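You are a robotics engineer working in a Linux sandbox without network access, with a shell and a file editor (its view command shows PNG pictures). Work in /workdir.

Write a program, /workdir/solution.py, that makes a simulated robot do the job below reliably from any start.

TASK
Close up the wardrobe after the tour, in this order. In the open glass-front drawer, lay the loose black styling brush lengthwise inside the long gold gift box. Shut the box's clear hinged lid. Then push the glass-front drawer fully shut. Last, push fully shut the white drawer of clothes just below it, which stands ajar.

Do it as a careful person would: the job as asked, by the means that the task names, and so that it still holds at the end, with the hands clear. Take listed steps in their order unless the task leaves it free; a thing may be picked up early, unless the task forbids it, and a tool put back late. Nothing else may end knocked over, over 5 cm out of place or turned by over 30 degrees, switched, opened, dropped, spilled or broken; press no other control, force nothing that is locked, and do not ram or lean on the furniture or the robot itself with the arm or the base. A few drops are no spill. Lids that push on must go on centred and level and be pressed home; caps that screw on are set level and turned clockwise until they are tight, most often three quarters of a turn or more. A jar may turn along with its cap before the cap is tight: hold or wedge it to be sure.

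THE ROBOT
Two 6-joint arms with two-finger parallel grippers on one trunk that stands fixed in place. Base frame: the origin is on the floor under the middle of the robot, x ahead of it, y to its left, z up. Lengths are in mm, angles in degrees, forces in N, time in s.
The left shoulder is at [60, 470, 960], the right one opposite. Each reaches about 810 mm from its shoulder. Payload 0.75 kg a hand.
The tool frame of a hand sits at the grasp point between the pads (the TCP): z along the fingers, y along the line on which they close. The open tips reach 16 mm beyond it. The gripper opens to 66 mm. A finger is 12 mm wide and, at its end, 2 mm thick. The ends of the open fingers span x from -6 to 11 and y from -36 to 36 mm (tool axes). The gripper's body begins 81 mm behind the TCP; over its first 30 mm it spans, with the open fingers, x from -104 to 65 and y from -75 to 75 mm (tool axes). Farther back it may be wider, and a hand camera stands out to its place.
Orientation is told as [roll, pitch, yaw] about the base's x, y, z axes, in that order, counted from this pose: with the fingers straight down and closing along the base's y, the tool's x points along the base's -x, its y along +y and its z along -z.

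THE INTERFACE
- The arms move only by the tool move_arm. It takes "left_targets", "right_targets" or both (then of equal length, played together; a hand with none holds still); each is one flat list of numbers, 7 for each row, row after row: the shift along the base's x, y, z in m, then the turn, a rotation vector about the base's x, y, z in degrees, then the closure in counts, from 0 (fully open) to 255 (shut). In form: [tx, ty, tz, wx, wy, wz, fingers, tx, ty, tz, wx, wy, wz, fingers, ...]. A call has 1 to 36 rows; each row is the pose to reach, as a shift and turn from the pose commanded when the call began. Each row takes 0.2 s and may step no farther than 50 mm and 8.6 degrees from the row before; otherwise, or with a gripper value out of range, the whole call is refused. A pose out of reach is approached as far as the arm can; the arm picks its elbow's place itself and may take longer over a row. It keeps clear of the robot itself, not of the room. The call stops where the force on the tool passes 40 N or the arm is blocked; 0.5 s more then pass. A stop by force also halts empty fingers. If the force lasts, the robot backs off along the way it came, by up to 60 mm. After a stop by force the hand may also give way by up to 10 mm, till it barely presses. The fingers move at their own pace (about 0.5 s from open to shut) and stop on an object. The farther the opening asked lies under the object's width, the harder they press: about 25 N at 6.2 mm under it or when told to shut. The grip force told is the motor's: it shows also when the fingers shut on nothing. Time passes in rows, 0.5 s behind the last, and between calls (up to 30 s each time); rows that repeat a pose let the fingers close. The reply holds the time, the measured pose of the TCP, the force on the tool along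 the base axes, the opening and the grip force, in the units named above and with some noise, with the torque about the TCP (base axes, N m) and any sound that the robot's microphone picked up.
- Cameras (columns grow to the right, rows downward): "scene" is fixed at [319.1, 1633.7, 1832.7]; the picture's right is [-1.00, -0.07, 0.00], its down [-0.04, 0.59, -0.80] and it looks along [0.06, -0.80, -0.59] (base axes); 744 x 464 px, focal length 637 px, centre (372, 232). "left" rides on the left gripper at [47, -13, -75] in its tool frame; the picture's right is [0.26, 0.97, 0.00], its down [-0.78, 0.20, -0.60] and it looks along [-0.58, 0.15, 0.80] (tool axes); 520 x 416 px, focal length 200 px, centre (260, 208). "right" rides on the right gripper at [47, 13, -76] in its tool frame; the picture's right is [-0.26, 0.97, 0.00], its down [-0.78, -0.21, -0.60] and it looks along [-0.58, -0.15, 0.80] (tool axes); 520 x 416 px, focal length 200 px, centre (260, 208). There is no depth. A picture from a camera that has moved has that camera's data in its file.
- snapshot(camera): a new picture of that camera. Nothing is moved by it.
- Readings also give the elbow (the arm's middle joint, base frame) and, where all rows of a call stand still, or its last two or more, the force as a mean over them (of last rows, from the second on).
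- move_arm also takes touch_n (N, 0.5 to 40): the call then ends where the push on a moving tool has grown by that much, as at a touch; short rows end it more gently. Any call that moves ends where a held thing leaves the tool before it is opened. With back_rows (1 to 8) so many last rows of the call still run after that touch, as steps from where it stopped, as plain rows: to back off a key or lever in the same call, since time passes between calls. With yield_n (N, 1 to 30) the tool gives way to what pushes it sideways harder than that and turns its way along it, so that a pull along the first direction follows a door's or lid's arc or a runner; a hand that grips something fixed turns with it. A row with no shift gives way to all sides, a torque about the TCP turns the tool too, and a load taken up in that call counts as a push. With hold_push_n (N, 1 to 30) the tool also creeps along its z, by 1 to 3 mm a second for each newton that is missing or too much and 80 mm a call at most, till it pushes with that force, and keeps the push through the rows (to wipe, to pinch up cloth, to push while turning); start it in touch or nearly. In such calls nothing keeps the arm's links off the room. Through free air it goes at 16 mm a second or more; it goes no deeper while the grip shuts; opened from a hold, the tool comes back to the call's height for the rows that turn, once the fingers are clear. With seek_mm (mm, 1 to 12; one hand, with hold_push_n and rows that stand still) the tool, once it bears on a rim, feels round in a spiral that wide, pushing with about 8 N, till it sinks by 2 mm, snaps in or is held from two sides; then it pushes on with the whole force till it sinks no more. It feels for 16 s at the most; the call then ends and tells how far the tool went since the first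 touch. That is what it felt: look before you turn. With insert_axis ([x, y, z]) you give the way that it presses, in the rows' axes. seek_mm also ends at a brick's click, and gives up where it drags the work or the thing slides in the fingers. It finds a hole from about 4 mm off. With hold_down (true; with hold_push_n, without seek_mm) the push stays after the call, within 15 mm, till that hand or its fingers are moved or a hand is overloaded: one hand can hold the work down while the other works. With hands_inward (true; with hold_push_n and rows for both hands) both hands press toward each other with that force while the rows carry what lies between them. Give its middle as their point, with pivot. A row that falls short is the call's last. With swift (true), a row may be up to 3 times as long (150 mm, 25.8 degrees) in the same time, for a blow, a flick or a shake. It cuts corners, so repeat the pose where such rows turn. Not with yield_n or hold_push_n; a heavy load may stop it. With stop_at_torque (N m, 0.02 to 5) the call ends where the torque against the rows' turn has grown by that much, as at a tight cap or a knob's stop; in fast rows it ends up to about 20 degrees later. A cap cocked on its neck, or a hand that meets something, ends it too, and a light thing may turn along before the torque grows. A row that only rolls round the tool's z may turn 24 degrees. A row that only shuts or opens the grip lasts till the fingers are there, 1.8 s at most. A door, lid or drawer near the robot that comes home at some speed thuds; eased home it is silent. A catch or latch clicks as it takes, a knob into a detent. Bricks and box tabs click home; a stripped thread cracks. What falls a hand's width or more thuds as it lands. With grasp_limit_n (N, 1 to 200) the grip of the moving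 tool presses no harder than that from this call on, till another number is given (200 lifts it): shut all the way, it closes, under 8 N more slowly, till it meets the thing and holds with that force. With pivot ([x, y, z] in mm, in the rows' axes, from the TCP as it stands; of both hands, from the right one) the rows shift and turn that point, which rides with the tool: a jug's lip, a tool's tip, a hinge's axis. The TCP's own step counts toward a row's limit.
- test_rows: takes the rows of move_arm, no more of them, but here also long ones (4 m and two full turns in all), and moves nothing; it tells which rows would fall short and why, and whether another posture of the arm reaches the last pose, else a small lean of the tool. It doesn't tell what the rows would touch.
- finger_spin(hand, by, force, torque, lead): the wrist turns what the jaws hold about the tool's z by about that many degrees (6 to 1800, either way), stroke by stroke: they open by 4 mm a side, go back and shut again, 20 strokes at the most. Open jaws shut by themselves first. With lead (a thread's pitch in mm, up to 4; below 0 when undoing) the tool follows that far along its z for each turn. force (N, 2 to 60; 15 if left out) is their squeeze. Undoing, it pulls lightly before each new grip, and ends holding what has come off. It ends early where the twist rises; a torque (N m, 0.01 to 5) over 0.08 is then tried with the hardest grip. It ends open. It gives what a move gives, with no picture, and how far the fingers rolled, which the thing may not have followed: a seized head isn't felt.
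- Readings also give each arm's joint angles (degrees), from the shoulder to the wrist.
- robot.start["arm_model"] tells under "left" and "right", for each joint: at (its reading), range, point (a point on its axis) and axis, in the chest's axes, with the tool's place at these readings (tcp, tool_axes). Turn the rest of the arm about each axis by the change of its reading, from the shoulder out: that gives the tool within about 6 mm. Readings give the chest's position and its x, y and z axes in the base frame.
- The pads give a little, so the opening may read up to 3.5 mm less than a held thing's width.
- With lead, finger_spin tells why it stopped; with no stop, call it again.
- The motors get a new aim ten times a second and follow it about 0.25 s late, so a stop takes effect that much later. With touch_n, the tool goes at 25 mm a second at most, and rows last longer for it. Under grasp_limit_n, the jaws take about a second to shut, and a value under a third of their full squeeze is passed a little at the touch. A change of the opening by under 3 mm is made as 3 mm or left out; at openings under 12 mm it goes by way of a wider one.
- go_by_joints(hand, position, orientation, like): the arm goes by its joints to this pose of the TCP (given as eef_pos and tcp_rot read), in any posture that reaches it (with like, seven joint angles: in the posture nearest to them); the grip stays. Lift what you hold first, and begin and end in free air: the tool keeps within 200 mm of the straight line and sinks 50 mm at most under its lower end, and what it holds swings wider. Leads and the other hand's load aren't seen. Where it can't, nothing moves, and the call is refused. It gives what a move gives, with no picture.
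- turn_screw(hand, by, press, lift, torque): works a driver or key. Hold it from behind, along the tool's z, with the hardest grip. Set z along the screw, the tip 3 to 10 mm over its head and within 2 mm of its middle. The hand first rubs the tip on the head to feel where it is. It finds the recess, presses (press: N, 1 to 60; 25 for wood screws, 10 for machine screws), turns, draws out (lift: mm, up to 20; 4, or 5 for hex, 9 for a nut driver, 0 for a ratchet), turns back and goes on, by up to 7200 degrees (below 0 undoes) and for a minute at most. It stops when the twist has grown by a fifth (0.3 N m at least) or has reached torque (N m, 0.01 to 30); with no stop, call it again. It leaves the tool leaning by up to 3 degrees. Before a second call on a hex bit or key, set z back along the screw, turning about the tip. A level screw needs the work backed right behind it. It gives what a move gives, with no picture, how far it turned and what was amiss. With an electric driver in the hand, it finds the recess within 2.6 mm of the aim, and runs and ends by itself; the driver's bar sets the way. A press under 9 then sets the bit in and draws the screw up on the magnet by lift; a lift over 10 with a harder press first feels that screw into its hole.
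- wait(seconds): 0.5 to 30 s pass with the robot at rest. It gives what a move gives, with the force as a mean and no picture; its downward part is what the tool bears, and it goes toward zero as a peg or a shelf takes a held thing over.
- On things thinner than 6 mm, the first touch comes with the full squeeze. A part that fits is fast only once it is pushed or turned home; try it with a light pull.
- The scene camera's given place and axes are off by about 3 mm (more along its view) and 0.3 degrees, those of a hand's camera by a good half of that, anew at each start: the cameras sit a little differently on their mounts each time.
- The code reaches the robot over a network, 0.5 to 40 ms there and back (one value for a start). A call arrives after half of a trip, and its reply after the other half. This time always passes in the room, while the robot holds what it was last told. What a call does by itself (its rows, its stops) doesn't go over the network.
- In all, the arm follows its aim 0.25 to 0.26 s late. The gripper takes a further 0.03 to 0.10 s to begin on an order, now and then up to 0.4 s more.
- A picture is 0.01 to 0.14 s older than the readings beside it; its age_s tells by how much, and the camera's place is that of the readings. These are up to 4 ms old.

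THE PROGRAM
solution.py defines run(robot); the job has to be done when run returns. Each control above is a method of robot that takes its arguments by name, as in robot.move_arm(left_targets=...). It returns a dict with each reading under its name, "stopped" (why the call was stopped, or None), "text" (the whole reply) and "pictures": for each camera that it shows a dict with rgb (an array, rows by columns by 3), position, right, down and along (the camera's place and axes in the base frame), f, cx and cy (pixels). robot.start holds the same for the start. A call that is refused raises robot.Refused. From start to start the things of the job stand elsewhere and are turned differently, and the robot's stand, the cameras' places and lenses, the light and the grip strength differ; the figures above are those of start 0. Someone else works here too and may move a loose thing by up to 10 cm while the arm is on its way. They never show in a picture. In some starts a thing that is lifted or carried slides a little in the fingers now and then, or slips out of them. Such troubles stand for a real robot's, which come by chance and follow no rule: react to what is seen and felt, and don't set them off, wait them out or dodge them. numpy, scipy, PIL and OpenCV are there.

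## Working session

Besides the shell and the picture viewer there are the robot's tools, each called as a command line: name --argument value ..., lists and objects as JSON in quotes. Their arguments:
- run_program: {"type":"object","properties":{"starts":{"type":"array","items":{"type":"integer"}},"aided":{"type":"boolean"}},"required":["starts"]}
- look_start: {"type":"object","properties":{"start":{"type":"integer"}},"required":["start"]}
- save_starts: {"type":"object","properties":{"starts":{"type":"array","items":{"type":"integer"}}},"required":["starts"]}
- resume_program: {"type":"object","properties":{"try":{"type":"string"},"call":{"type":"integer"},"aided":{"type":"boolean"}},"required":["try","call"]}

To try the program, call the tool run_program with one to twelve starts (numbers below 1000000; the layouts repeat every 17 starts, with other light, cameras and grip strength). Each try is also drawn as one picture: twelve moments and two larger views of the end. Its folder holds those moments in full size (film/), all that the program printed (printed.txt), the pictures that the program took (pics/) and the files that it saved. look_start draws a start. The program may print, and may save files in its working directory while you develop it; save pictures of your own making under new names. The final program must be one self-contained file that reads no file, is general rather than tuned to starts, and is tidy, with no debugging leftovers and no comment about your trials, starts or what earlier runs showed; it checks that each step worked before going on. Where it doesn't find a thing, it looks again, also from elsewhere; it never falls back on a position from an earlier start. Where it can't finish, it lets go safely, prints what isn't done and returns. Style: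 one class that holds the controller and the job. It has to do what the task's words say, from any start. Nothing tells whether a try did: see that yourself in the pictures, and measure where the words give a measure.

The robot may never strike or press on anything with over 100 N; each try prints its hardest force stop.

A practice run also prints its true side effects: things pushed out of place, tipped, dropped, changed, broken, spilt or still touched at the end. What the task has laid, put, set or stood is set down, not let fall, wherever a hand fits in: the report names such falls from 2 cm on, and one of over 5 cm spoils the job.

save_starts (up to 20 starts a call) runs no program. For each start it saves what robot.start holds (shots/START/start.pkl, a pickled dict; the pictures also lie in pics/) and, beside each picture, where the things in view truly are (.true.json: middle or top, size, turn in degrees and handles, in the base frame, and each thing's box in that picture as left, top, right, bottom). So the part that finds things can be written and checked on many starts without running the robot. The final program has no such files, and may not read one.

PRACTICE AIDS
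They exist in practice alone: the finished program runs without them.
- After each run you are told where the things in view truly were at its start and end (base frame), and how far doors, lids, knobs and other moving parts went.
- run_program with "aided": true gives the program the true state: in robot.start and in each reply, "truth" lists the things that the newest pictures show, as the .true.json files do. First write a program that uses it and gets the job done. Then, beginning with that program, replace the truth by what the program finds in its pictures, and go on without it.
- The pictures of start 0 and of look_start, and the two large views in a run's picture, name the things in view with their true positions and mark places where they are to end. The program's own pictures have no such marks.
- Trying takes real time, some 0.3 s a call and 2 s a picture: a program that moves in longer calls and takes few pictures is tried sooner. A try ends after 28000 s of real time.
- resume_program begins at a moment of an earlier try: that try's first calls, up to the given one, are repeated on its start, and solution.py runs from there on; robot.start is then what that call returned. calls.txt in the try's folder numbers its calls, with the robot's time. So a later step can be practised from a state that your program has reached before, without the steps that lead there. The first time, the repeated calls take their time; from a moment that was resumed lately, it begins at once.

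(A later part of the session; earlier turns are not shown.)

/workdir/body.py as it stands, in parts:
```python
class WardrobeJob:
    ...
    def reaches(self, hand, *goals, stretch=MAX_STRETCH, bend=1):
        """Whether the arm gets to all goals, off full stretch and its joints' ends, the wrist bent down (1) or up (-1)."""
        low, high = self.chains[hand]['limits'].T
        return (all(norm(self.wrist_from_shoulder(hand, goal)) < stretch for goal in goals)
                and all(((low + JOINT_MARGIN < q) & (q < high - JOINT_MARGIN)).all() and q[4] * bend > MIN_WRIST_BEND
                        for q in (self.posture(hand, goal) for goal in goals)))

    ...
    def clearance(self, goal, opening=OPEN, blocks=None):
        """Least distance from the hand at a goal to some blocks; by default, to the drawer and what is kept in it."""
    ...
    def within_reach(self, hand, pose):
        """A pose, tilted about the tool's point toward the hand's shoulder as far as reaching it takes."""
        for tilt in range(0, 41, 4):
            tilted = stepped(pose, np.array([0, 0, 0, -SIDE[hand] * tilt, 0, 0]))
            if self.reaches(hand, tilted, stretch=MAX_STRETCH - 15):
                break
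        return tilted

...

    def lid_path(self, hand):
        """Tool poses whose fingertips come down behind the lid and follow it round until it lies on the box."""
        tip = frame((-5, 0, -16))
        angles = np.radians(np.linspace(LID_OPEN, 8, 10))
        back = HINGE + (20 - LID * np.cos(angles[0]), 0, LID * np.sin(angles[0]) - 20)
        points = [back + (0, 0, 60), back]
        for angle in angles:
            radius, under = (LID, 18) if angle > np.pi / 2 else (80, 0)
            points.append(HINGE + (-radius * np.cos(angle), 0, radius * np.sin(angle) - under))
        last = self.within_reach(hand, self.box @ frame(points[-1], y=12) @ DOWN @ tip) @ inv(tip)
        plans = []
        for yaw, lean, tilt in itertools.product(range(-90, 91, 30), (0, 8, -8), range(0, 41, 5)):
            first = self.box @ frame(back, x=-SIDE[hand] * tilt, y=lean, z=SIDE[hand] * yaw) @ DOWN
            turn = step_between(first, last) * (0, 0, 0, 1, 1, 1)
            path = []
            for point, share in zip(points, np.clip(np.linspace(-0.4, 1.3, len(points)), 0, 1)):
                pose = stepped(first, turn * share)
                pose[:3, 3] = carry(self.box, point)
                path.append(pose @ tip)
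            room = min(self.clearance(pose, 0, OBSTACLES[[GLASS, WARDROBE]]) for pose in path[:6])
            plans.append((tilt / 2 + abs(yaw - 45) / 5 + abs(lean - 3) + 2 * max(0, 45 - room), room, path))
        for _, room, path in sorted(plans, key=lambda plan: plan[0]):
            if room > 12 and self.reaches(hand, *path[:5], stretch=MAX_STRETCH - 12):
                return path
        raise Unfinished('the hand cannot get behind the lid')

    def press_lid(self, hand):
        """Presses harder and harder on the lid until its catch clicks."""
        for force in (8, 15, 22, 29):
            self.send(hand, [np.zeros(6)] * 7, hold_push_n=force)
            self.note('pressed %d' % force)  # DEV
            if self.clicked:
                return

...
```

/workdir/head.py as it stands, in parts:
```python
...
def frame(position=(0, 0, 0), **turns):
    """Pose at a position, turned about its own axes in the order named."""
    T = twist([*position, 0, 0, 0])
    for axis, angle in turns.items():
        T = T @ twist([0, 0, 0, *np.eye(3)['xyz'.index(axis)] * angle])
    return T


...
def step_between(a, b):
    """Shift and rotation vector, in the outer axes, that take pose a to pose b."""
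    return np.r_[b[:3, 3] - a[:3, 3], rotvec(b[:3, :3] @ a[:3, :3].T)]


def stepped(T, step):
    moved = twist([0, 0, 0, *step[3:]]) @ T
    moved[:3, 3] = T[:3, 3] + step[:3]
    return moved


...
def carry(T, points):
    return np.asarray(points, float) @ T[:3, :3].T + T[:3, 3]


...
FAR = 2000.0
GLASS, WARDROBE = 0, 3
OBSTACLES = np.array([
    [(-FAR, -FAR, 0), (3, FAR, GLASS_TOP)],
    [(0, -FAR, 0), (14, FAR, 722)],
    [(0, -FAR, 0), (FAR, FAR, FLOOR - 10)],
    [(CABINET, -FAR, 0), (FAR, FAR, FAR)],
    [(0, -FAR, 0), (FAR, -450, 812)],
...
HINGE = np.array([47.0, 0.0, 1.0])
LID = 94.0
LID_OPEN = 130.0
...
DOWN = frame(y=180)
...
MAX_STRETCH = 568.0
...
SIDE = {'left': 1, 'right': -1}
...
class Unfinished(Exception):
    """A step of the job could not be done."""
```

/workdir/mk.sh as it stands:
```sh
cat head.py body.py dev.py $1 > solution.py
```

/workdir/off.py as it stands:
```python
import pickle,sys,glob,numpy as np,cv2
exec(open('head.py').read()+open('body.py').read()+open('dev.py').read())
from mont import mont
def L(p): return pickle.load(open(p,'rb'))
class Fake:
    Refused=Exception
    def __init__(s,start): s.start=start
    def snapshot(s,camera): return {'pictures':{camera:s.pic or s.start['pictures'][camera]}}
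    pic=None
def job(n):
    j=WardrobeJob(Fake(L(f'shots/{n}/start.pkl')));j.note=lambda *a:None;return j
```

```bash
cd /workdir && cat dev.py && cat lg.sh && cat t1.py && cat lay.py && cat pv.py && ls runs | tail -20 && ls shots | head -50
```

```text
import pickle, traceback
def six(T): return np.r_[T[:3,3],rotvec(T)].round(1).tolist()
def xyy(T): return [*T[:2,3].round(1).tolist(),round(float(yaw_of(T)),1)]
LOG=[]
def log(*a): LOG.append(' '.join(str(x) for x in a))
class Dev(WardrobeJob):
    n=0;T={};pend=None;fmax=0;TD=None
    def __init__(s,robot):
        super().__init__(robot);s.upd(robot.start);snap=robot.snapshot
        class R:
            start=robot.start;Refused=robot.Refused
            def __getattr__(_,k): return getattr(robot,k)
            def snapshot(_,camera):
                rep=snap(camera=camera);s.upd(rep);s.pic=dict(rep['pictures'][camera]);return rep
        s.robot=R();s.keys={l.split(':')[0] for l in robot.start['text'].split('\n')}
    def upd(s,rep):
        for t in rep.get('truth') or []: s.T[t['name']]=t
        if s.TD is None and 'glass-front drawer' in s.T:
            t=s.T['glass-front drawer'];o=np.array(t['handles'][0]);c=np.array(t['centre']);a=np.degrees(np.arctan2(*(c-o)[1::-1]));o[2]=0;s.TD=frame(o,z=a)@frame((2,0,0))
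    def true(s):
        if s.TD is None: return None,None
        b=s.T['gift box'];r=s.T.get('styling brush')
        return inv(s.TD)@frame([*b['centre'][:2],RIM],z=b['yaw']%180-90),r and inv(s.TD)@frame(r['centre'],z=r['yaw'])
    def send(s,hand,steps,**o):
        ok=super().send(hand,steps,**o);r=s.reading;s.h=hand
        extra=[l[:110] for l in r['text'].split('\n') if l.startswith('heard') or 'out of reach' in l]
        if not ok or extra: log('  !!',r['time'],hand,r[hand+'_eef_pos'],r[hand+'_contact_force'],(r['stopped'] or '').replace('the force on the tool','')[11:62],extra)
        return ok
    def look(s,cam,*a,**k):
        v=super().look(cam,*a,**k);s.n+=1;s.cur=dict(n=s.n,cam=cam,pic=s.pic,reading={k:x for k,x in s.reading.items() if k not in('pictures','truth','arm_model')},T=dict(s.T),TD=s.TD,calls=[],
          state=dict(drawer=s.drawer,box=s.box,brush=s.brush,held=s.held,offset=dict(s.offset),located=dict(s.located)),caller=traceback.extract_stack()[-2].name)
        s.save();return v
    def save(s): pickle.dump(s.cur,open('p%03d.pkl'%s.cur['n'],'wb'))
    def search(s,*a,**k):
        r=super().search(*a,**k);s.sc=r[1];return r
    def find_glass(s,*a,**k):
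        r=super().find_glass(*a,**k);s.gc=r[1];return r
    def fit(s,view,edges,*a,**k):
        r=super().fit(view,edges,*a,**k);s.sh=s.share(r[2]);s.cur['calls'].append(view['dbg']);s.save();return r
    def locate(s,hand,view,edges,*a):
        s.sh=s.gc=0;r=super().locate(hand,view,edges,*a);isbox=edges is BOX_EDGES;t=s.true()[0 if isbox else 1]
        log('%3d'%s.n,hand[0],'box' if isbox else 'brush','z%d'%s.tool(hand)[2,3],'sc %.2f gl %.3f sh %.2f'%(s.sc,s.gc,s.sh),r is not None and xyy(r),'true',t is not None and xyy(t),'off',s.offset[hand].round(1).tolist(),'ends %d'%np.nansum(view['good'][52:]) if isbox and r is not None else '')
        return r
    def see_held(s,hand,*a):
        s.sh=0;old=s.held;r=super().see_held(hand,*a)
        log('%3d'%s.n,'held sh %.2f'%s.sh,'w',s.reading[hand+'_width'],r is not None and six(inv(old)@s.held));return r
    def note(s,tag,*a):
        h=getattr(s,'h','left');r=s.reading
        if tag=='plan':
            g=a[1];log('PLAN direct',a[0],'end',np.sign(g[0,0]),'tilt %.0f lean %.0f room %.0f'%(np.degrees(np.arcsin(g[0,2]))*np.sign(g[0,0]),np.degrees(np.arcsin(g[2,1])),s.clearance(s.brush@g)));return
        if tag=='seated': log('SEATED sh %.2f'%a[0],a[1].round(0).tolist());return
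        if tag=='glass': log('GLASS',a[0] is not None and xyy(a[0]),'%.3f'%a[1],'tip',s.tip().round().tolist(),'now',s.T.get('glass-front drawer',{}).get('now'));return
        msg=''
        if s.TD is not None:
            s.robot.snapshot(camera='scene');b,br=s.true()
            if tag in('push','home'): msg='glass %s low %s'%(s.T['glass-front drawer']['now'],s.T.get('sweater drawer',{}).get('now'))
            else: msg='box %s t%s lid %s brush %s t%s'%(xyy(b),s.T['gift box']['tilt'],s.T['gift box lid']['now'],br is not None and [*xyy(br),br[2,3].item()],s.T.get('styling brush',{}).get('tilt'))
        log('  >',tag,r['time'],s.tool(h)[:3,3].round(1).tolist(),'F',r[h+'_contact_force'],'w',r[h+'_width'],'q',[round(r[h+'_joint angles'][i]) for i in (1,4,5)],msg)
def run(robot):
    j=Dev(robot)
    try: j.run()
    except Exception: log(traceback.format_exc()[-600:])
    open('log.txt','w').write('\n'.join(LOG))
    print('\n'.join(l[:150] for l in LOG if l.startswith(('PLAN','Trace')) or 'Error' in l or 'Unfinished' in l)[-500:])
for r in "$@"; do echo == $r; sed 's/, / /g; s/\.0\b//g; s/left hand out of reach approached as far as the arm can/OOR/; s/passed its limit at/LIM/' runs/$r/log.txt | cut -c1-175; done
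from off import *
import time
np.set_printoptions(suppress=True,linewidth=200)
for n in range(17):
    j=job(n);ok=j.survey('scene');t0=time.time();j.box[0,3]=max(95,j.box[0,3])
    dg=j.direct_grasps();g=j.best_grasp(j.brush,dg,12);d=g is not None
    if not d: g=j.best_grasp(j.brush,j.other_grasps(),8)
    if g is None: print(n,'NO GRASP');continue
    h=j.box_hand()
    print(n,ok,xyy(j.brush),'nd',len(dg)//7,d,'e%d'%np.sign(g[0,0]),'t%.0f l%.0f room %.0f'%(np.degrees(np.arcsin(g[0,2]))*np.sign(g[0,0]),np.degrees(np.arcsin(g[2,1])),j.clearance(j.brush@g)),j.posture('left',j.brush@g).round().astype(int)[3:],end=' ')
    for u in (95,140):
      j.box[0,3]=u
      try: p=j.lid_path(h);print(h,rotvec(p[0]@DOWN).round(),[round(min(j.clearance(x,0,OBSTACLES[[k]]) for x in p)) for k in(0,3)],round(min(j.clearance(x,0,OBSTACLES) for x in p)),end=' ')
      except Unfinished as e: print(e,end=' ')
    print()
from off import *
import json
for n in range(17):
    T={t['name']:t for t in json.load(open(f'shots/{n}/pics/000_scene.true.json'))['things']}
    t=T['glass-front drawer'];o=np.array(t['handles'][0],float);c=np.array(t['centre']);a=np.degrees(np.arctan2(*(c-o)[1::-1]));o[2]=0;TD=frame(o,z=a)@frame((2,0,0))
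    f=lambda k:xyy(inv(TD)@frame(T[k]['centre'],z=T[k]['yaw'])) if k in T else None
    print(n,'TD',xyy(TD),'open',t['now'],'box',f('gift box'),'brush',f('styling brush'),'masc',f('mascara tube'),'hp',f('headphones'),'shL',carry(inv(TD),(60,470,960)).round()[:2])
import sys,pickle,numpy as np,cv2
def tile(path,scale=1.0,ov=True):
    d=pickle.load(open(path,'rb'));im=np.ascontiguousarray(d['pic']['rgb'][:,:,::-1])
    g=(np.clip(im/255.*1.0,0,1)**0.7*255).astype(np.uint8)
    im=cv2.resize(g,None,fx=scale,fy=scale,interpolation=cv2.INTER_CUBIC)
    if ov:
      for c in d['calls']:
        px,tg,seen,good=c[:4]
        for p,s,g in zip(px,seen,good):
            if np.abs(p).max()<3000: cv2.circle(im,tuple((p*scale).astype(int).tolist()),1,(0,255,0) if g else (0,0,255) if s else (255,128,0),-1)
    cv2.putText(im,path.split('/')[-2][:11]+' '+path[-7:-4]+' '+d['caller'],(3,14),0,.45,(0,255,255),1)
    return im
if __name__=='__main__':
    a=sys.argv[1:];scale=float(a.pop(0));cols=int(a.pop(0));ims=[];ov=True
    for x in a:
        if x=='raw': ov=False
        elif not x.isdigit(): run=x
        else: ims.append(tile('runs/%s/p%03d.pkl'%(run,int(x)),scale,ov))
    h=max(i.shape[0] for i in ims);w=max(i.shape[1] for i in ims)
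    out=np.zeros((h*-(-len(ims)//cols),w*cols,3),np.uint8)
    for k,i in enumerate(ims): out[k//cols*h:k//cols*h+i.shape[0],k%cols*w:k%cols*w+i.shape[1]]=i
    cv2.imwrite('v.png',out)
005_start11
005_start14
005_start3
005_start5
006_start12
006_start3
006_start7
007_start12
007_start5
008_start5
009_start0
009_start4
009_start5
010_start0
011_start0
011_start1
011_start14
011_start2
011_start3
011_start9
0
1
10
102
103
104
105
106
107
108
109
11
110
111
112
113
114
115
116
117
118
119
12
120
121
13
14
15
16
2
3
4
5
6
7
8
9
```

```bash
cd /workdir && grep -n located body.py dev.py hz.py off.py ev*.py | cut -c1-160; cat off.py; cat hz.py; python lay.py; time python t1.py
```

```text
dev.py:33:          state=dict(drawer=s.drawer,box=s.box,brush=s.brush,held=s.held,offset=dict(s.offset),located=dict(s.located)),caller=traceback.extract_stack
hz.py:11:        j.offset={h:(step_between(inv(j.drawer)@j.read_pose(h),inv(j.drawer)@j.read_pose(h)@o) if d['state']['located'][h] else np.zeros(6)) for h,o in
import pickle,sys,glob,numpy as np,cv2
exec(open('head.py').read()+open('body.py').read()+open('dev.py').read())
from mont import mont
def L(p): return pickle.load(open(p,'rb'))
class Fake:
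    Refused=Exception
    def __init__(s,start): s.start=start
    def snapshot(s,camera): return {'pictures':{camera:s.pic or s.start['pictures'][camera]}}
    pic=None
def job(n):
    j=WardrobeJob(Fake(L(f'shots/{n}/start.pkl')));j.note=lambda *a:None;return j
from off import *
import time
np.set_printoptions(precision=1,suppress=True,linewidth=200)
_J={}
def load(p):
    d=L(p);n=int(p.split('start')[1].split('/')[0])
    if n%17 not in _J: _J[n%17]=job(n%17)
    j=_J[n%17];j.reading=d['reading'];j.robot.pic=d['pic']
    for k,v in d['state'].items(): setattr(j,k,dict(v) if isinstance(v,dict) else v)
    if np.shape(j.offset['left'])==(4,4):
        j.offset={h:(step_between(inv(j.drawer)@j.read_pose(h),inv(j.drawer)@j.read_pose(h)@o) if d['state']['located'][h] else np.zeros(6)) for h,o in j.offset.items()}
    T=d['T'];b=T['gift box'];r=T.get('styling brush')
    d['box']=inv(d['TD'])@frame([*b['centre'][:2],RIM],z=b['yaw']%180-90);d['brush']=r and inv(d['TD'])@frame(r['centre'],z=r['yaw'])
    d['name']=p.split('/')[1].replace('_start','_')+'_'+p[-7:-4]
    return j,d
def files(pat,caller):
    for p in sorted(glob.glob('runs/%s/p*.pkl'%pat)):
        d=L(p)
        if d['caller'] in caller and d['cam']!='scene': yield p
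def overlay(d,dbgs,text=''):
    im=np.ascontiguousarray(d['pic']['rgb'][:,:,::-1]);im=((im/255.)**0.7*255).astype(np.uint8)
    for c in dbgs:
        for p,s,g in zip(c[0],c[2],c[3]):
            if np.abs(p).max()<3000: cv2.circle(im,tuple(p.astype(int).tolist()),1,(0,255,0) if g else (0,0,255) if s else (255,128,0),-1)
    cv2.putText(im,d['name']+' '+text,(3,14),0,.45,(0,255,255),1);return im
0 TD [315.0, 486.8, -5.2] open 360.0 box [62.8, -333.5, -89.8] brush [90.7, 40.6, -99.8] masc [65.1, -205.7, -88.8] hp [324.9, -344.5, -89.8] shL [-252.  -40.]
1 TD [248.0, 238.2, 5.0] open 360.0 box [62.9, -334.0, -90.0] brush [72.7, 50.6, -109.0] masc [65.2, -205.7, -89.0] hp [325.0, -344.1, -90.0] shL [-167.  247.]
2 TD [263.0, 202.2, 5.2] open 360.0 box [62.8, -333.3, -90.2] brush [76.8, 49.0, 126.8] masc [64.4, -205.9, -89.2] hp [324.8, -345.3, -90.2] shL [-178.  285.]
3 TD [246.0, 201.1, 2.2] open 360.0 box [63.1, -333.8, -90.2] brush [117.3, 109.5, 106.8] masc [65.1, -205.8, -89.2] hp None shL [-175.  276.]
4 TD [274.0, 301.9, -3.6] open 360.0 box [62.2, -333.6, -90.4] brush [94.0, 66.2, -75.4] masc [65.2, -206.2, -89.4] hp [324.5, -345.0, -90.4] shL [-224.  154.]
5 TD [251.0, 190.1, 2.6] open 360.0 box [62.8, -334.3, -89.6] brush [124.8, 14.2, -91.6] masc [64.6, -206.3, -88.6] hp [324.6, -345.3, -89.6] shL [-178.  288.]
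6 TD [256.0, 206.1, 2.2] open 360.0 box [63.1, -333.8, -90.2] brush [100.1, 78.1, 64.8] masc [65.1, -205.8, -89.2] hp [324.9, -344.9, -90.2] shL [-186.  271.]
7 TD [236.0, 236.2, 6.5] open 360.0 box [62.8, -333.4, -90.5] brush [70.0, 67.3, 114.5] masc [65.2, -205.9, -89.5] hp [325.2, -345.1, -90.5] shL [-149.  252.]
8 TD [249.0, 230.1, 2.6] open 360.0 box [61.8, -333.3, -89.6] brush [75.1, 44.5, -96.6] masc [64.7, -205.3, -88.6] hp [324.6, -345.3, -89.6] shL [-178.  248.]
9 TD [232.0, 258.2, 6.3] open 360.0 box [62.0, -333.0, -90.3] brush [75.6, 46.8, 105.7] masc [64.9, -205.5, -89.3] hp [324.2, -345.7, -90.3] shL [-148.  229.]
10 TD [238.0, 240.1, 3.0] open 360.0 box [61.5, -332.8, -90.0] brush [104.0, 35.4, -115.0] masc [64.2, -205.8, -89.0] hp [324.2, -344.7, -90.0] shL [-166.  239.]
11 TD [256.0, 194.2, 6.9] open 360.0 box [95.3, -339.0, -90.9] brush [122.5, 88.8, 85.1] masc [66.0, -205.6, -88.9] hp None shL [-162.  297.]
12 TD [249.0, 200.1, 2.4] open 360.0 box [62.0, -334.0, -90.4] brush [110.2, 72.3, 102.6] masc [64.4, -206.0, -89.4] hp [324.7, -345.1, -90.4] shL [-177.  278.]
13 TD [263.0, 412.9, -2.0] open 360.0 box [61.8, -333.0, -90.0] brush [88.2, 82.2, 127.0] masc [64.3, -205.8, -89.0] hp [324.4, -345.7, -90.0] shL [-205.   50.]
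14 TD [222.0, 184.0, 0.6] open 360.0 box [62.5, -333.7, -89.6] brush [114.9, -6.2, -102.6] masc [64.8, -205.7, -88.6] hp [324.4, -345.5, -89.6] shL [-159.  288.]
15 TD [248.0, 274.2, 5.2] open 360.0 box [62.8, -333.3, -90.2] brush [81.7, 58.6, -92.2] masc [65.4, -206.0, -89.2] hp [325.9, -344.4, -90.2] shL [-169.  212.]
16 TD [277.0, 262.2, 5.9] open 360.0 box [62.4, -333.3, -89.9] brush [96.1, 55.3, -113.9] masc [65.4, -205.9, -88.9] hp None shL [-195.  229.]
0 True [93.0, 50.0, -102.0] nd 9 True e1 t25 l-3 room 20 [28 50 30] left [-18.  10.  59.] [36, 59] 26 left [-26.  13.  90.] [73, 34] 25 
1 True [75.0, 60.0, -108.0] nd 7 True e1 t25 l3 room 17 [54 32 42] right [ 18.  10. -59.] [36, 59] 26 right [ 26.  13. -90.] [73, 34] 25 
2 True [81.0, 56.0, 126.0] nd 1 False e-1 t-5 l5 room 22 [  6  41 163] right [ 18.  10. -59.] [36, 59] 26 right [ 26.  13. -90.] [73, 34] 25 
3 True [119.0, 116.0, 108.0] nd 3 False e-1 t25 l-0 room 14 [89 20 40] right [ -0.  -0. -60.] [36, 59] 29 right [ 10.  -2. -90.] [73, 34] 28 
4 True [97.0, 58.0, -72.0] nd 9 True e-1 t25 l-0 room 18 [-25  49 -28] right [ 23.  13. -59.] [36, 59] 26 right [ 26.  13. -90.] [72, 34] 25 
5 True [129.0, -18.0, -90.0] nd 7 False e1 t-0 l-15 room 17 [-32  19 163] right [ 14.   8. -60.] [36, 59] 27 right [ 22.   9. -90.] [73, 34] 26 
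6 True [101.0, 84.0, 66.0] nd 3 False e-1 t15 l-0 room 23 [33 28 65] right [  5.   3. -60.] [36, 59] 28 right [ 14.   2. -90.] [73, 34] 27 
7 True [73.0, 74.0, 114.0] nd 7 True e1 t25 l-0 room 17 [-10  54 -12] right [ 23.  13. -59.] [36, 59] 26 right [ 34.  21. -89.] [73, 34] 11 
8 True [75.0, 44.0, -96.0] nd 7 True e1 t30 l9 room 17 [61 36 45] right [  9.   5. -60.] [36, 59] 28 right [ 18.   6. -90.] [73, 34] 27 
9 True [83.0, 36.0, 102.0] nd 9 True e1 t25 l-0 room 15 [-15  52 -18] right [ 27.  16. -59.] [36, 59] 25 right [ 37.  25. -89.] [72, 34] -2 
10 True [107.0, 40.0, -114.0] nd 7 True e-1 t30 l-6 room 18 [-31  53 -42] right [  9.   5. -60.] [36, 59] 28 right [ 18.   6. -90.] [73, 34] 27 
11 True [123.0, 88.0, 84.0] nd 2 False e-1 t-0 l-10 room 19 [-19  18 144] right [ 23.  13. -59.] [36, 59] 26 right [ 30.  17. -90.] [73, 34] 24 
12 True [111.0, 76.0, 102.0] nd 3 False e-1 t15 l-0 room 20 [41 17 94] right [  5.   3. -60.] [36, 59] 28 right [ 14.   2. -90.] [73, 34] 27 
13 True [93.0, 88.0, 126.0] nd 8 False e-1 t-5 l0 room 23 [ -9  26 135] left [-14.   8.  60.] [36, 59] 27 left [-22.   9.  90.] [73, 34] 26 
14 True [117.0, 2.0, -102.0] nd 3 False e1 t-5 l-10 room 18 [-22  27 147] right [ -0.  -0. -60.] [36, 59] 29 right [  6.  -6. -90.] [73, 34] 29 
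15 True [83.0, 62.0, -90.0] nd 9 True e1 t25 l9 room 16 [55 33 49] right [ 36.  21. -57.] [36, 59] 4 the hand cannot get behind the lid 
16 True [99.0, 66.0, -114.0] nd 7 True e1 t25 l-9 room 13 [61 31 19] right [ 36.  21. -57.] [36, 59] 4 the hand cannot get behind the lid 
real	0m12.582s
user	0m12.494s
sys	0m0.168s
```

View /workdir/start0/pics/000_scene.png

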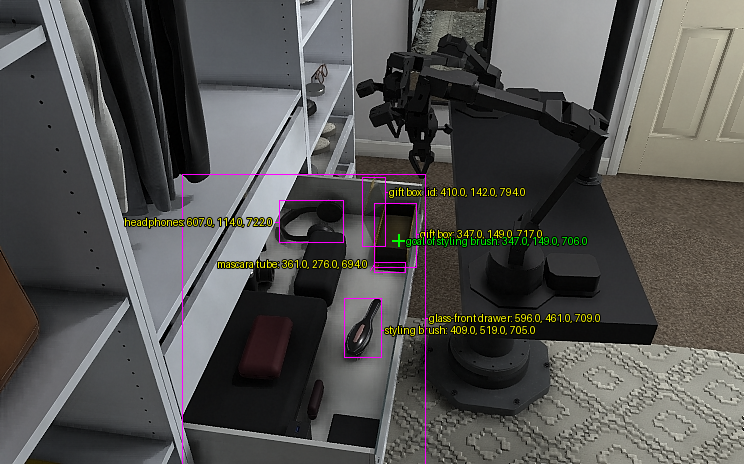

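```bash
cd /workdir && cp body.py body_v3a.py && python - <<'E'
s=open('body.py').read()
a=s.index('    def lid_path(self, hand):');b=s.index('    def press_lid')
s=s[:a]+'''    def lid_path(self, hand):
        """Tool poses whose fingertips come down behind the lid and follow it round until it lies on the box."""
        side, tip = SIDE[hand], frame((-5, 0, -16))
        angles = np.radians(np.linspace(LID_OPEN, 8, 10))
        back = HINGE + (20 - LID * np.cos(angles[0]), 0, LID * np.sin(angles[0]) - 20)
        points = [back + (0, 0, 60), back]
        for angle in angles:
            radius, under = (LID, 18) if angle > np.pi / 2 else (80, 0)
            points.append(HINGE + (-radius * np.cos(angle), 0, radius * np.sin(angle) - under))
        plans = []
        for nearer in (0, 25, 50):
            box = self.box @ frame((0, side * nearer, 0))
            last = self.within_reach(hand, box @ frame(points[-1], y=12) @ DOWN @ tip) @ inv(tip)
            for yaw, lean, tilt in itertools.product(range(-90, 91, 30), (0, 8, -8), range(0, 41, 5)):
                first = box @ frame(back, x=-side * tilt, y=lean, z=side * yaw) @ DOWN
                turn = step_between(first, last)[3:]
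                path = [stepped(first, np.r_[carry(box, point) - first[:3, 3], turn * share]) @ tip
                        for point, share in zip(points, np.clip(np.linspace(-0.4, 1.3, len(points)), 0, 1))]
                room = min(self.clearance(pose, 0, OBSTACLES[WALLS]) for pose in path[1:6])
                plans.append((tilt / 2 + abs(yaw - 45) / 5 + abs(lean - 3) + nearer / 5 + 2 * max(0, 45 - room), room, path))
        for _, room, path in sorted(plans, key=lambda plan: plan[0]):
            if room > 12 and self.reaches(hand, *path[:5], stretch=MAX_STRETCH - 12):
                return path
        raise Unfinished('the hand cannot get behind the lid')

'''+s[b:]
open('body.py','w').write(s)
h=open('head.py').read().replace('GLASS, WARDROBE = 0, 3\n','WALLS = [0, 3, 4]\n');open('head.py','w').write(h)
d=open('dev.py').read().replace(",located=dict(s.located))",",offset_at_box=s.offset_at_box)");open('dev.py','w').write(d)
t=open('t1.py').read().replace("for k in(0,3)]","for k in(0,3,4)],round(p[1][1,3]-j.box[1,3])");open('t1.py','w').write(t)
E
time python t1.py | cut -d']' -f3- 
```

```text
 left [-18.  10.  59.] [36, 59, 55] 10 26 left [-26.  13.  90.] [73, 34, 55] 11 25 
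 right [ 18.  10. -59.] [36, 59, 53] -10 26 right [ 26.  13. -90.] [73, 34, 36] -11 25 
 right [ 18.  10. -59.] [36, 59, 53] -10 26 right [ 26.  13. -90.] [73, 34, 36] -11 25 
 right [ -0.  -0. -60.] [36, 59, 55] -4 29 right [ 10.  -2. -90.] [73, 34, 55] -6 28 
 right [ 14.   8. -60.] [36, 59, 40] -33 27 right [ 26.  13. -90.] [72, 34, 36] -11 25 
 right [ 14.   8. -60.] [36, 59, 55] -8 27 right [ 22.   9. -90.] [73, 34, 48] -10 26 
 right [  5.   3. -60.] [36, 59, 55] -6 28 right [ 14.   2. -90.] [73, 34, 55] -8 27 
 right [ 18.  10. -59.] [36, 59, 40] -35 26 right [ 26.  13. -90.] [73, 34, 36] -36 25 
 right [  9.   5. -60.] [36, 59, 55] -7 28 right [ 18.   6. -90.] [73, 34, 55] -9 27 
 right [ 22.  -3. -31.] [36, 48, 51] -8 28 right [ 31.   9. -61.] [73, 28, 32] -37 25 
 right [  9.   5. -60.] [36, 59, 55] -7 28 right [ 18.   6. -90.] [73, 34, 55] -9 27 
 right [ 14.   8. -60.] [36, 59, 40] -33 27 right [ 26.  13. -90.] [73, 34, 36] -36 25 
 right [  5.   3. -60.] [36, 59, 55] -6 28 right [ 14.   2. -90.] [73, 34, 55] -8 27 
 left [-14.   8.  60.] [36, 59, 55] 8 27 left [-22.   9.  90.] [73, 34, 55] 10 26 
 right [ -0.  -0. -60.] [36, 59, 55] -4 29 right [  6.  -6. -90.] [73, 34, 55] -5 29 
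 right [ 27.   6. -61.] [36, 73, 45] -11 26 right [ 30.  17. -90.] [73, 34, 24] -62 24 
 right [ 27.   6. -61.] [36, 73, 45] -11 26 right [ 32. -28.  55.] [73, 28, 20] -57 20 
real	0m19.497s
user	0m19.516s
sys	0m0.080s
```

```bash
cd /workdir && cat ev5.py | head -30; python ev5.py scene $(seq 0 16) $(seq 102 121) 2>&1 | cut -c1-140; sh mk.sh
```

```text
from off import *
import json
np.set_printoptions(precision=1,suppress=True,linewidth=200)
for n in map(int,sys.argv[2:]):
    T={}
    for c in('left','right','scene'): T.update({t['name']:t for t in json.load(open(f'shots/{n}/pics/000_{c}.true.json'))['things']})
    t=T['glass-front drawer'];o=np.array(t['handles'][0],float);c=np.array(t['centre']);a=np.degrees(np.arctan2(*(c-o)[1::-1]));o[2]=0;TD=frame(o,z=a)@frame((2,0,0))
    j=job(n);view=j.look(sys.argv[1])
    glass,contrast,_=j.find_glass(view,(280,250),130,np.arange(-14,14.1,0.5),420)
    if glass is None: print(n,'none');continue
    D=at_height(glass,0);view['camera']=inv(D)@view['camera']
    box,s1=j.search(view,BOX_EDGES,(100,-250,RIM),(70,300),range(-9,10,3))
    br,s2=j.search(view,BRUSH_EDGES,(105,box[1,3]+400,705),(80,250),range(0,360,6))
    D2=D@frame((0,box[1,3]-BOX_CORNER_V,0))
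    tb=inv(TD)@frame(T['gift box']['centre']);tr=inv(TD)@frame(T['styling brush']['centre'],z=T['styling brush']['yaw'])
    print(n,n%17,'c %.3f box %.2f brush %.2f'%(contrast,s1,s2),'D',step_between(TD,D2)[[0,1,5]],'boxu %.1f'%(box[0,3]-tb[0,3]),'brush',step_between(tr,inv(D2)@D@br)[[0,1,5]],'true',xyy(tr),t['now'],T.get('sweater drawer',{}).get('now'),T['gift box lid']['now'])
0 0 c 0.022 box 0.66 brush 0.68 D [  3.  -21.1   0.7] boxu 1.2 brush [ 2.3  9.4 -2.2] true [90.7, 40.6, -99.8] 360.0 90.0 110.0
1 1 c 0.031 box 0.80 brush 0.81 D [ -2.1 -11.2  -0. ] boxu 1.1 brush [2.3 9.4 1. ] true [72.7, 50.6, -109.0] 360.0 None 110.0
2 2 c 0.046 box 0.78 brush 0.66 D [  4.6 -21.7   0.3] boxu -0.8 brush [ 4.2  7.  -0.8] true [76.8, 49.0, 126.8] 360.0 None 110.0
3 3 c 0.047 box 0.70 brush 0.67 D [-1.2 -2.3 -0.2] boxu 0.9 brush [1.7 6.5 1.2] true [117.3, 109.5, 106.8] 360.0 None 110.0
4 4 c 0.051 box 0.71 brush 0.71 D [ 0.8 10.6  0.1] boxu -0.2 brush [ 3.  -8.2  3.4] true [94.0, 66.2, -75.4] 360.0 None 110.0
5 5 c 0.042 box 0.69 brush 0.65 D [ 1.8 40.7 -0.1] boxu 1.2 brush [  4.2 -32.2   1.6] true [124.8, 14.2, -91.6] 360.0 None 110.0
6 6 c 0.032 box 0.71 brush 0.49 D [-0.8 -7.2  0.3] boxu -1.1 brush [0.9 5.9 1.2] true [100.1, 78.1, 64.8] 360.0 None 110.0
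7 7 c 0.058 box 0.69 brush 0.70 D [ 1.6 -1.5  0.5] boxu -0.8 brush [ 3.   6.7 -0.5] true [70.0, 67.3, 114.5] 360.0 None 110.0
8 8 c 0.044 box 0.75 brush 0.65 D [-6.4  2.6 -0.6] boxu 2.2 brush [-0.1 -0.5  0.6] true [75.1, 44.5, -96.6] 360.0 None 110.0
9 9 c 0.035 box 0.66 brush 0.65 D [-4.8 13.9  0.2] boxu 2.0 brush [  7.4 -10.8  -3.7] true [75.6, 46.8, 105.7] 360.0 None 110.0
10 10 c 0.058 box 0.69 brush 0.76 D [ 0.9 -8.3 -0. ] boxu 2.5 brush [3.  4.6 1. ] true [104.0, 35.4, -115.0] 360.0 None 110.0
11 11 c 0.043 box 0.63 brush 0.65 D [ 2.1 -3.4  0.1] boxu -1.3 brush [ 0.5 -0.8 -1.1] true [122.5, 88.8, 85.1] 360.0 None 111.2
12 12 c 0.037 box 0.77 brush 0.67 D [-2.9  0.4  0.1] boxu 0.0 brush [ 0.8  3.7 -0.6] true [110.2, 72.3, 102.6] 360.0 None 110.0
13 13 c 0.019 box 0.76 brush 0.57 D [ -4.6 -15.8  -0.5] boxu 2.2 brush [ 4.8  5.8 -1. ] true [88.2, 82.2, 127.0] 360.0 None 110.0
14 14 c 0.050 box 0.77 brush 0.65 D [ 2.3 -7.   0.4] boxu -0.5 brush [2.1 8.2 0.6] true [114.9, -6.2, -102.6] 360.0 None 110.0
15 15 c 0.040 box 0.63 brush 0.73 D [ 3.6 -0.8  0.3] boxu 1.2 brush [1.3 3.4 2.2] true [81.7, 58.6, -92.2] 360.0 None 110.0
16 16 c 0.041 box 0.73 brush 0.67 D [ -5.  -13.   -0.4] boxu 1.6 brush [ 2.9 10.7 -0.1] true [96.1, 55.3, -113.9] 360.0 None 110.0
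102 0 c 0.022 box 0.66 brush 0.84 D [-1.3 -0.9  0.2] boxu 1.2 brush [ 2.3  7.4 -2.2] true [90.7, 40.6, -99.8] 360.0 90.0 110.0
103 1 c 0.048 box 0.78 brush 0.66 D [-4.6 -5.4 -0.2] boxu 4.2 brush [2.1 5.6 1.2] true [72.9, 50.4, -109.2] 360.0 None 110.0
104 2 c 0.055 box 0.75 brush 0.65 D [ 0.6 -5.8 -0.2] boxu -0.8 brush [ 2.2  5.  -0.8] true [76.8, 49.0, 126.8] 360.0 None 110.0
105 3 c 0.027 box 0.63 brush 0.70 D [-0.2 -4.3 -0.2] boxu 0.9 brush [ 7.7  1.5 -4.8] true [117.3, 108.5, 106.8] 360.0 None 110.0
106 4 c 0.063 box 0.82 brush 0.48 D [-2.3  0.8 -0.4] boxu 3.8 brush [ 5.  -4.2 -2.6] true [94.0, 66.2, -75.4] 360.0 None 110.0
107 5 c 0.026 box 0.67 brush 0.62 D [ 3.  36.8 -0.1] boxu 1.2 brush [  2.2 -38.2   1.6] true [124.8, 14.2, -91.6] 360.0 None 110.0
108 6 c 0.038 box 0.70 brush 0.70 D [ 0.9 19.1 -0.2] boxu 0.9 brush [  0.9 -18.1   1.2] true [100.1, 78.1, 64.8] 360.0 None 110.0
109 7 c 0.035 box 0.66 brush 0.59 D [4.2 1.2 0. ] boxu 1.0 brush [ 3.   4.7 -0.5] true [70.0, 67.3, 114.5] 360.0 None 110.0
110 8 c 0.029 box 0.69 brush 0.57 D [-2.4  4.4 -0.1] boxu 2.2 brush [ -0.1 -14.5   0.6] true [75.1, 44.5, -96.6] 360.0 90.0 110.0
111 9 c 0.040 box 0.75 brush 0.61 D [-2.4  2.6 -0.3] boxu 2.0 brush [ 5.4  3.2 -3.7] true [75.6, 46.8, 105.7] 360.0 None 110.0
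112 10 c 0.053 box 0.73 brush 0.73 D [-5.5 17.4 -0. ] boxu 0.5 brush [ 1.  -9.4  1. ] true [104.0, 35.4, -115.0] 360.0 None 110.0
113 11 c 0.012 box 0.77 brush 0.59 D [-4.3 -9.6 -0.9] boxu 2.7 brush [ 4.5 13.2 -1.1] true [122.5, 88.8, 85.1] 360.0 None 111.2
114 12 c 0.051 box 0.68 brush 0.59 D [6.1 0.8 0.1] boxu 2.0 brush [ 8.8  3.7 -6.6] true [110.2, 72.3, 102.6] 360.0 None 110.0
115 13 c 0.014 box 0.61 brush 0.70 D [-11.1  -3.6  -0.5] boxu 2.2 brush [ 2.8  3.8 -1. ] true [88.2, 82.2, 127.0] 360.0 None 110.0
116 14 c 0.031 box 0.74 brush 0.69 D [-5.8 41.4 -0.1] boxu 1.5 brush [  0.1 -37.8   0.6] true [114.9, -6.2, -102.6] 360.0 None 110.0
117 15 c 0.030 box 0.73 brush 0.62 D [-1.6 -9.3  0.3] boxu -0.8 brush [1.3 9.4 2.2] true [81.7, 58.6, -92.2] 360.0 None 110.0
118 16 c 0.040 box 0.80 brush 0.57 D [-1.9 -2.6 -0.4] boxu 1.6 brush [ 8.9 14.7  5.9] true [96.1, 55.3, -113.9] 360.0 None 110.0
119 0 c 0.041 box 0.82 brush 0.61 D [-7.7  5.7  0.2] boxu 1.2 brush [ 2.3  1.4 -2.2] true [90.7, 40.6, -99.8] 360.0 None 110.0
120 1 c 0.051 box 0.57 brush 0.57 D [-4.9  8.6 -0. ] boxu 1.1 brush [4.3 1.4 1. ] true [72.7, 50.6, -109.0] 360.0 None 110.0
121 2 c 0.030 box 0.77 brush 0.56 D [ 0.4  8.2 -0.2] boxu -0.8 brush [  2.2 -21.   -0.8] true [76.8, 49.0, 126.8] 360.0 90.0 110.0
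```

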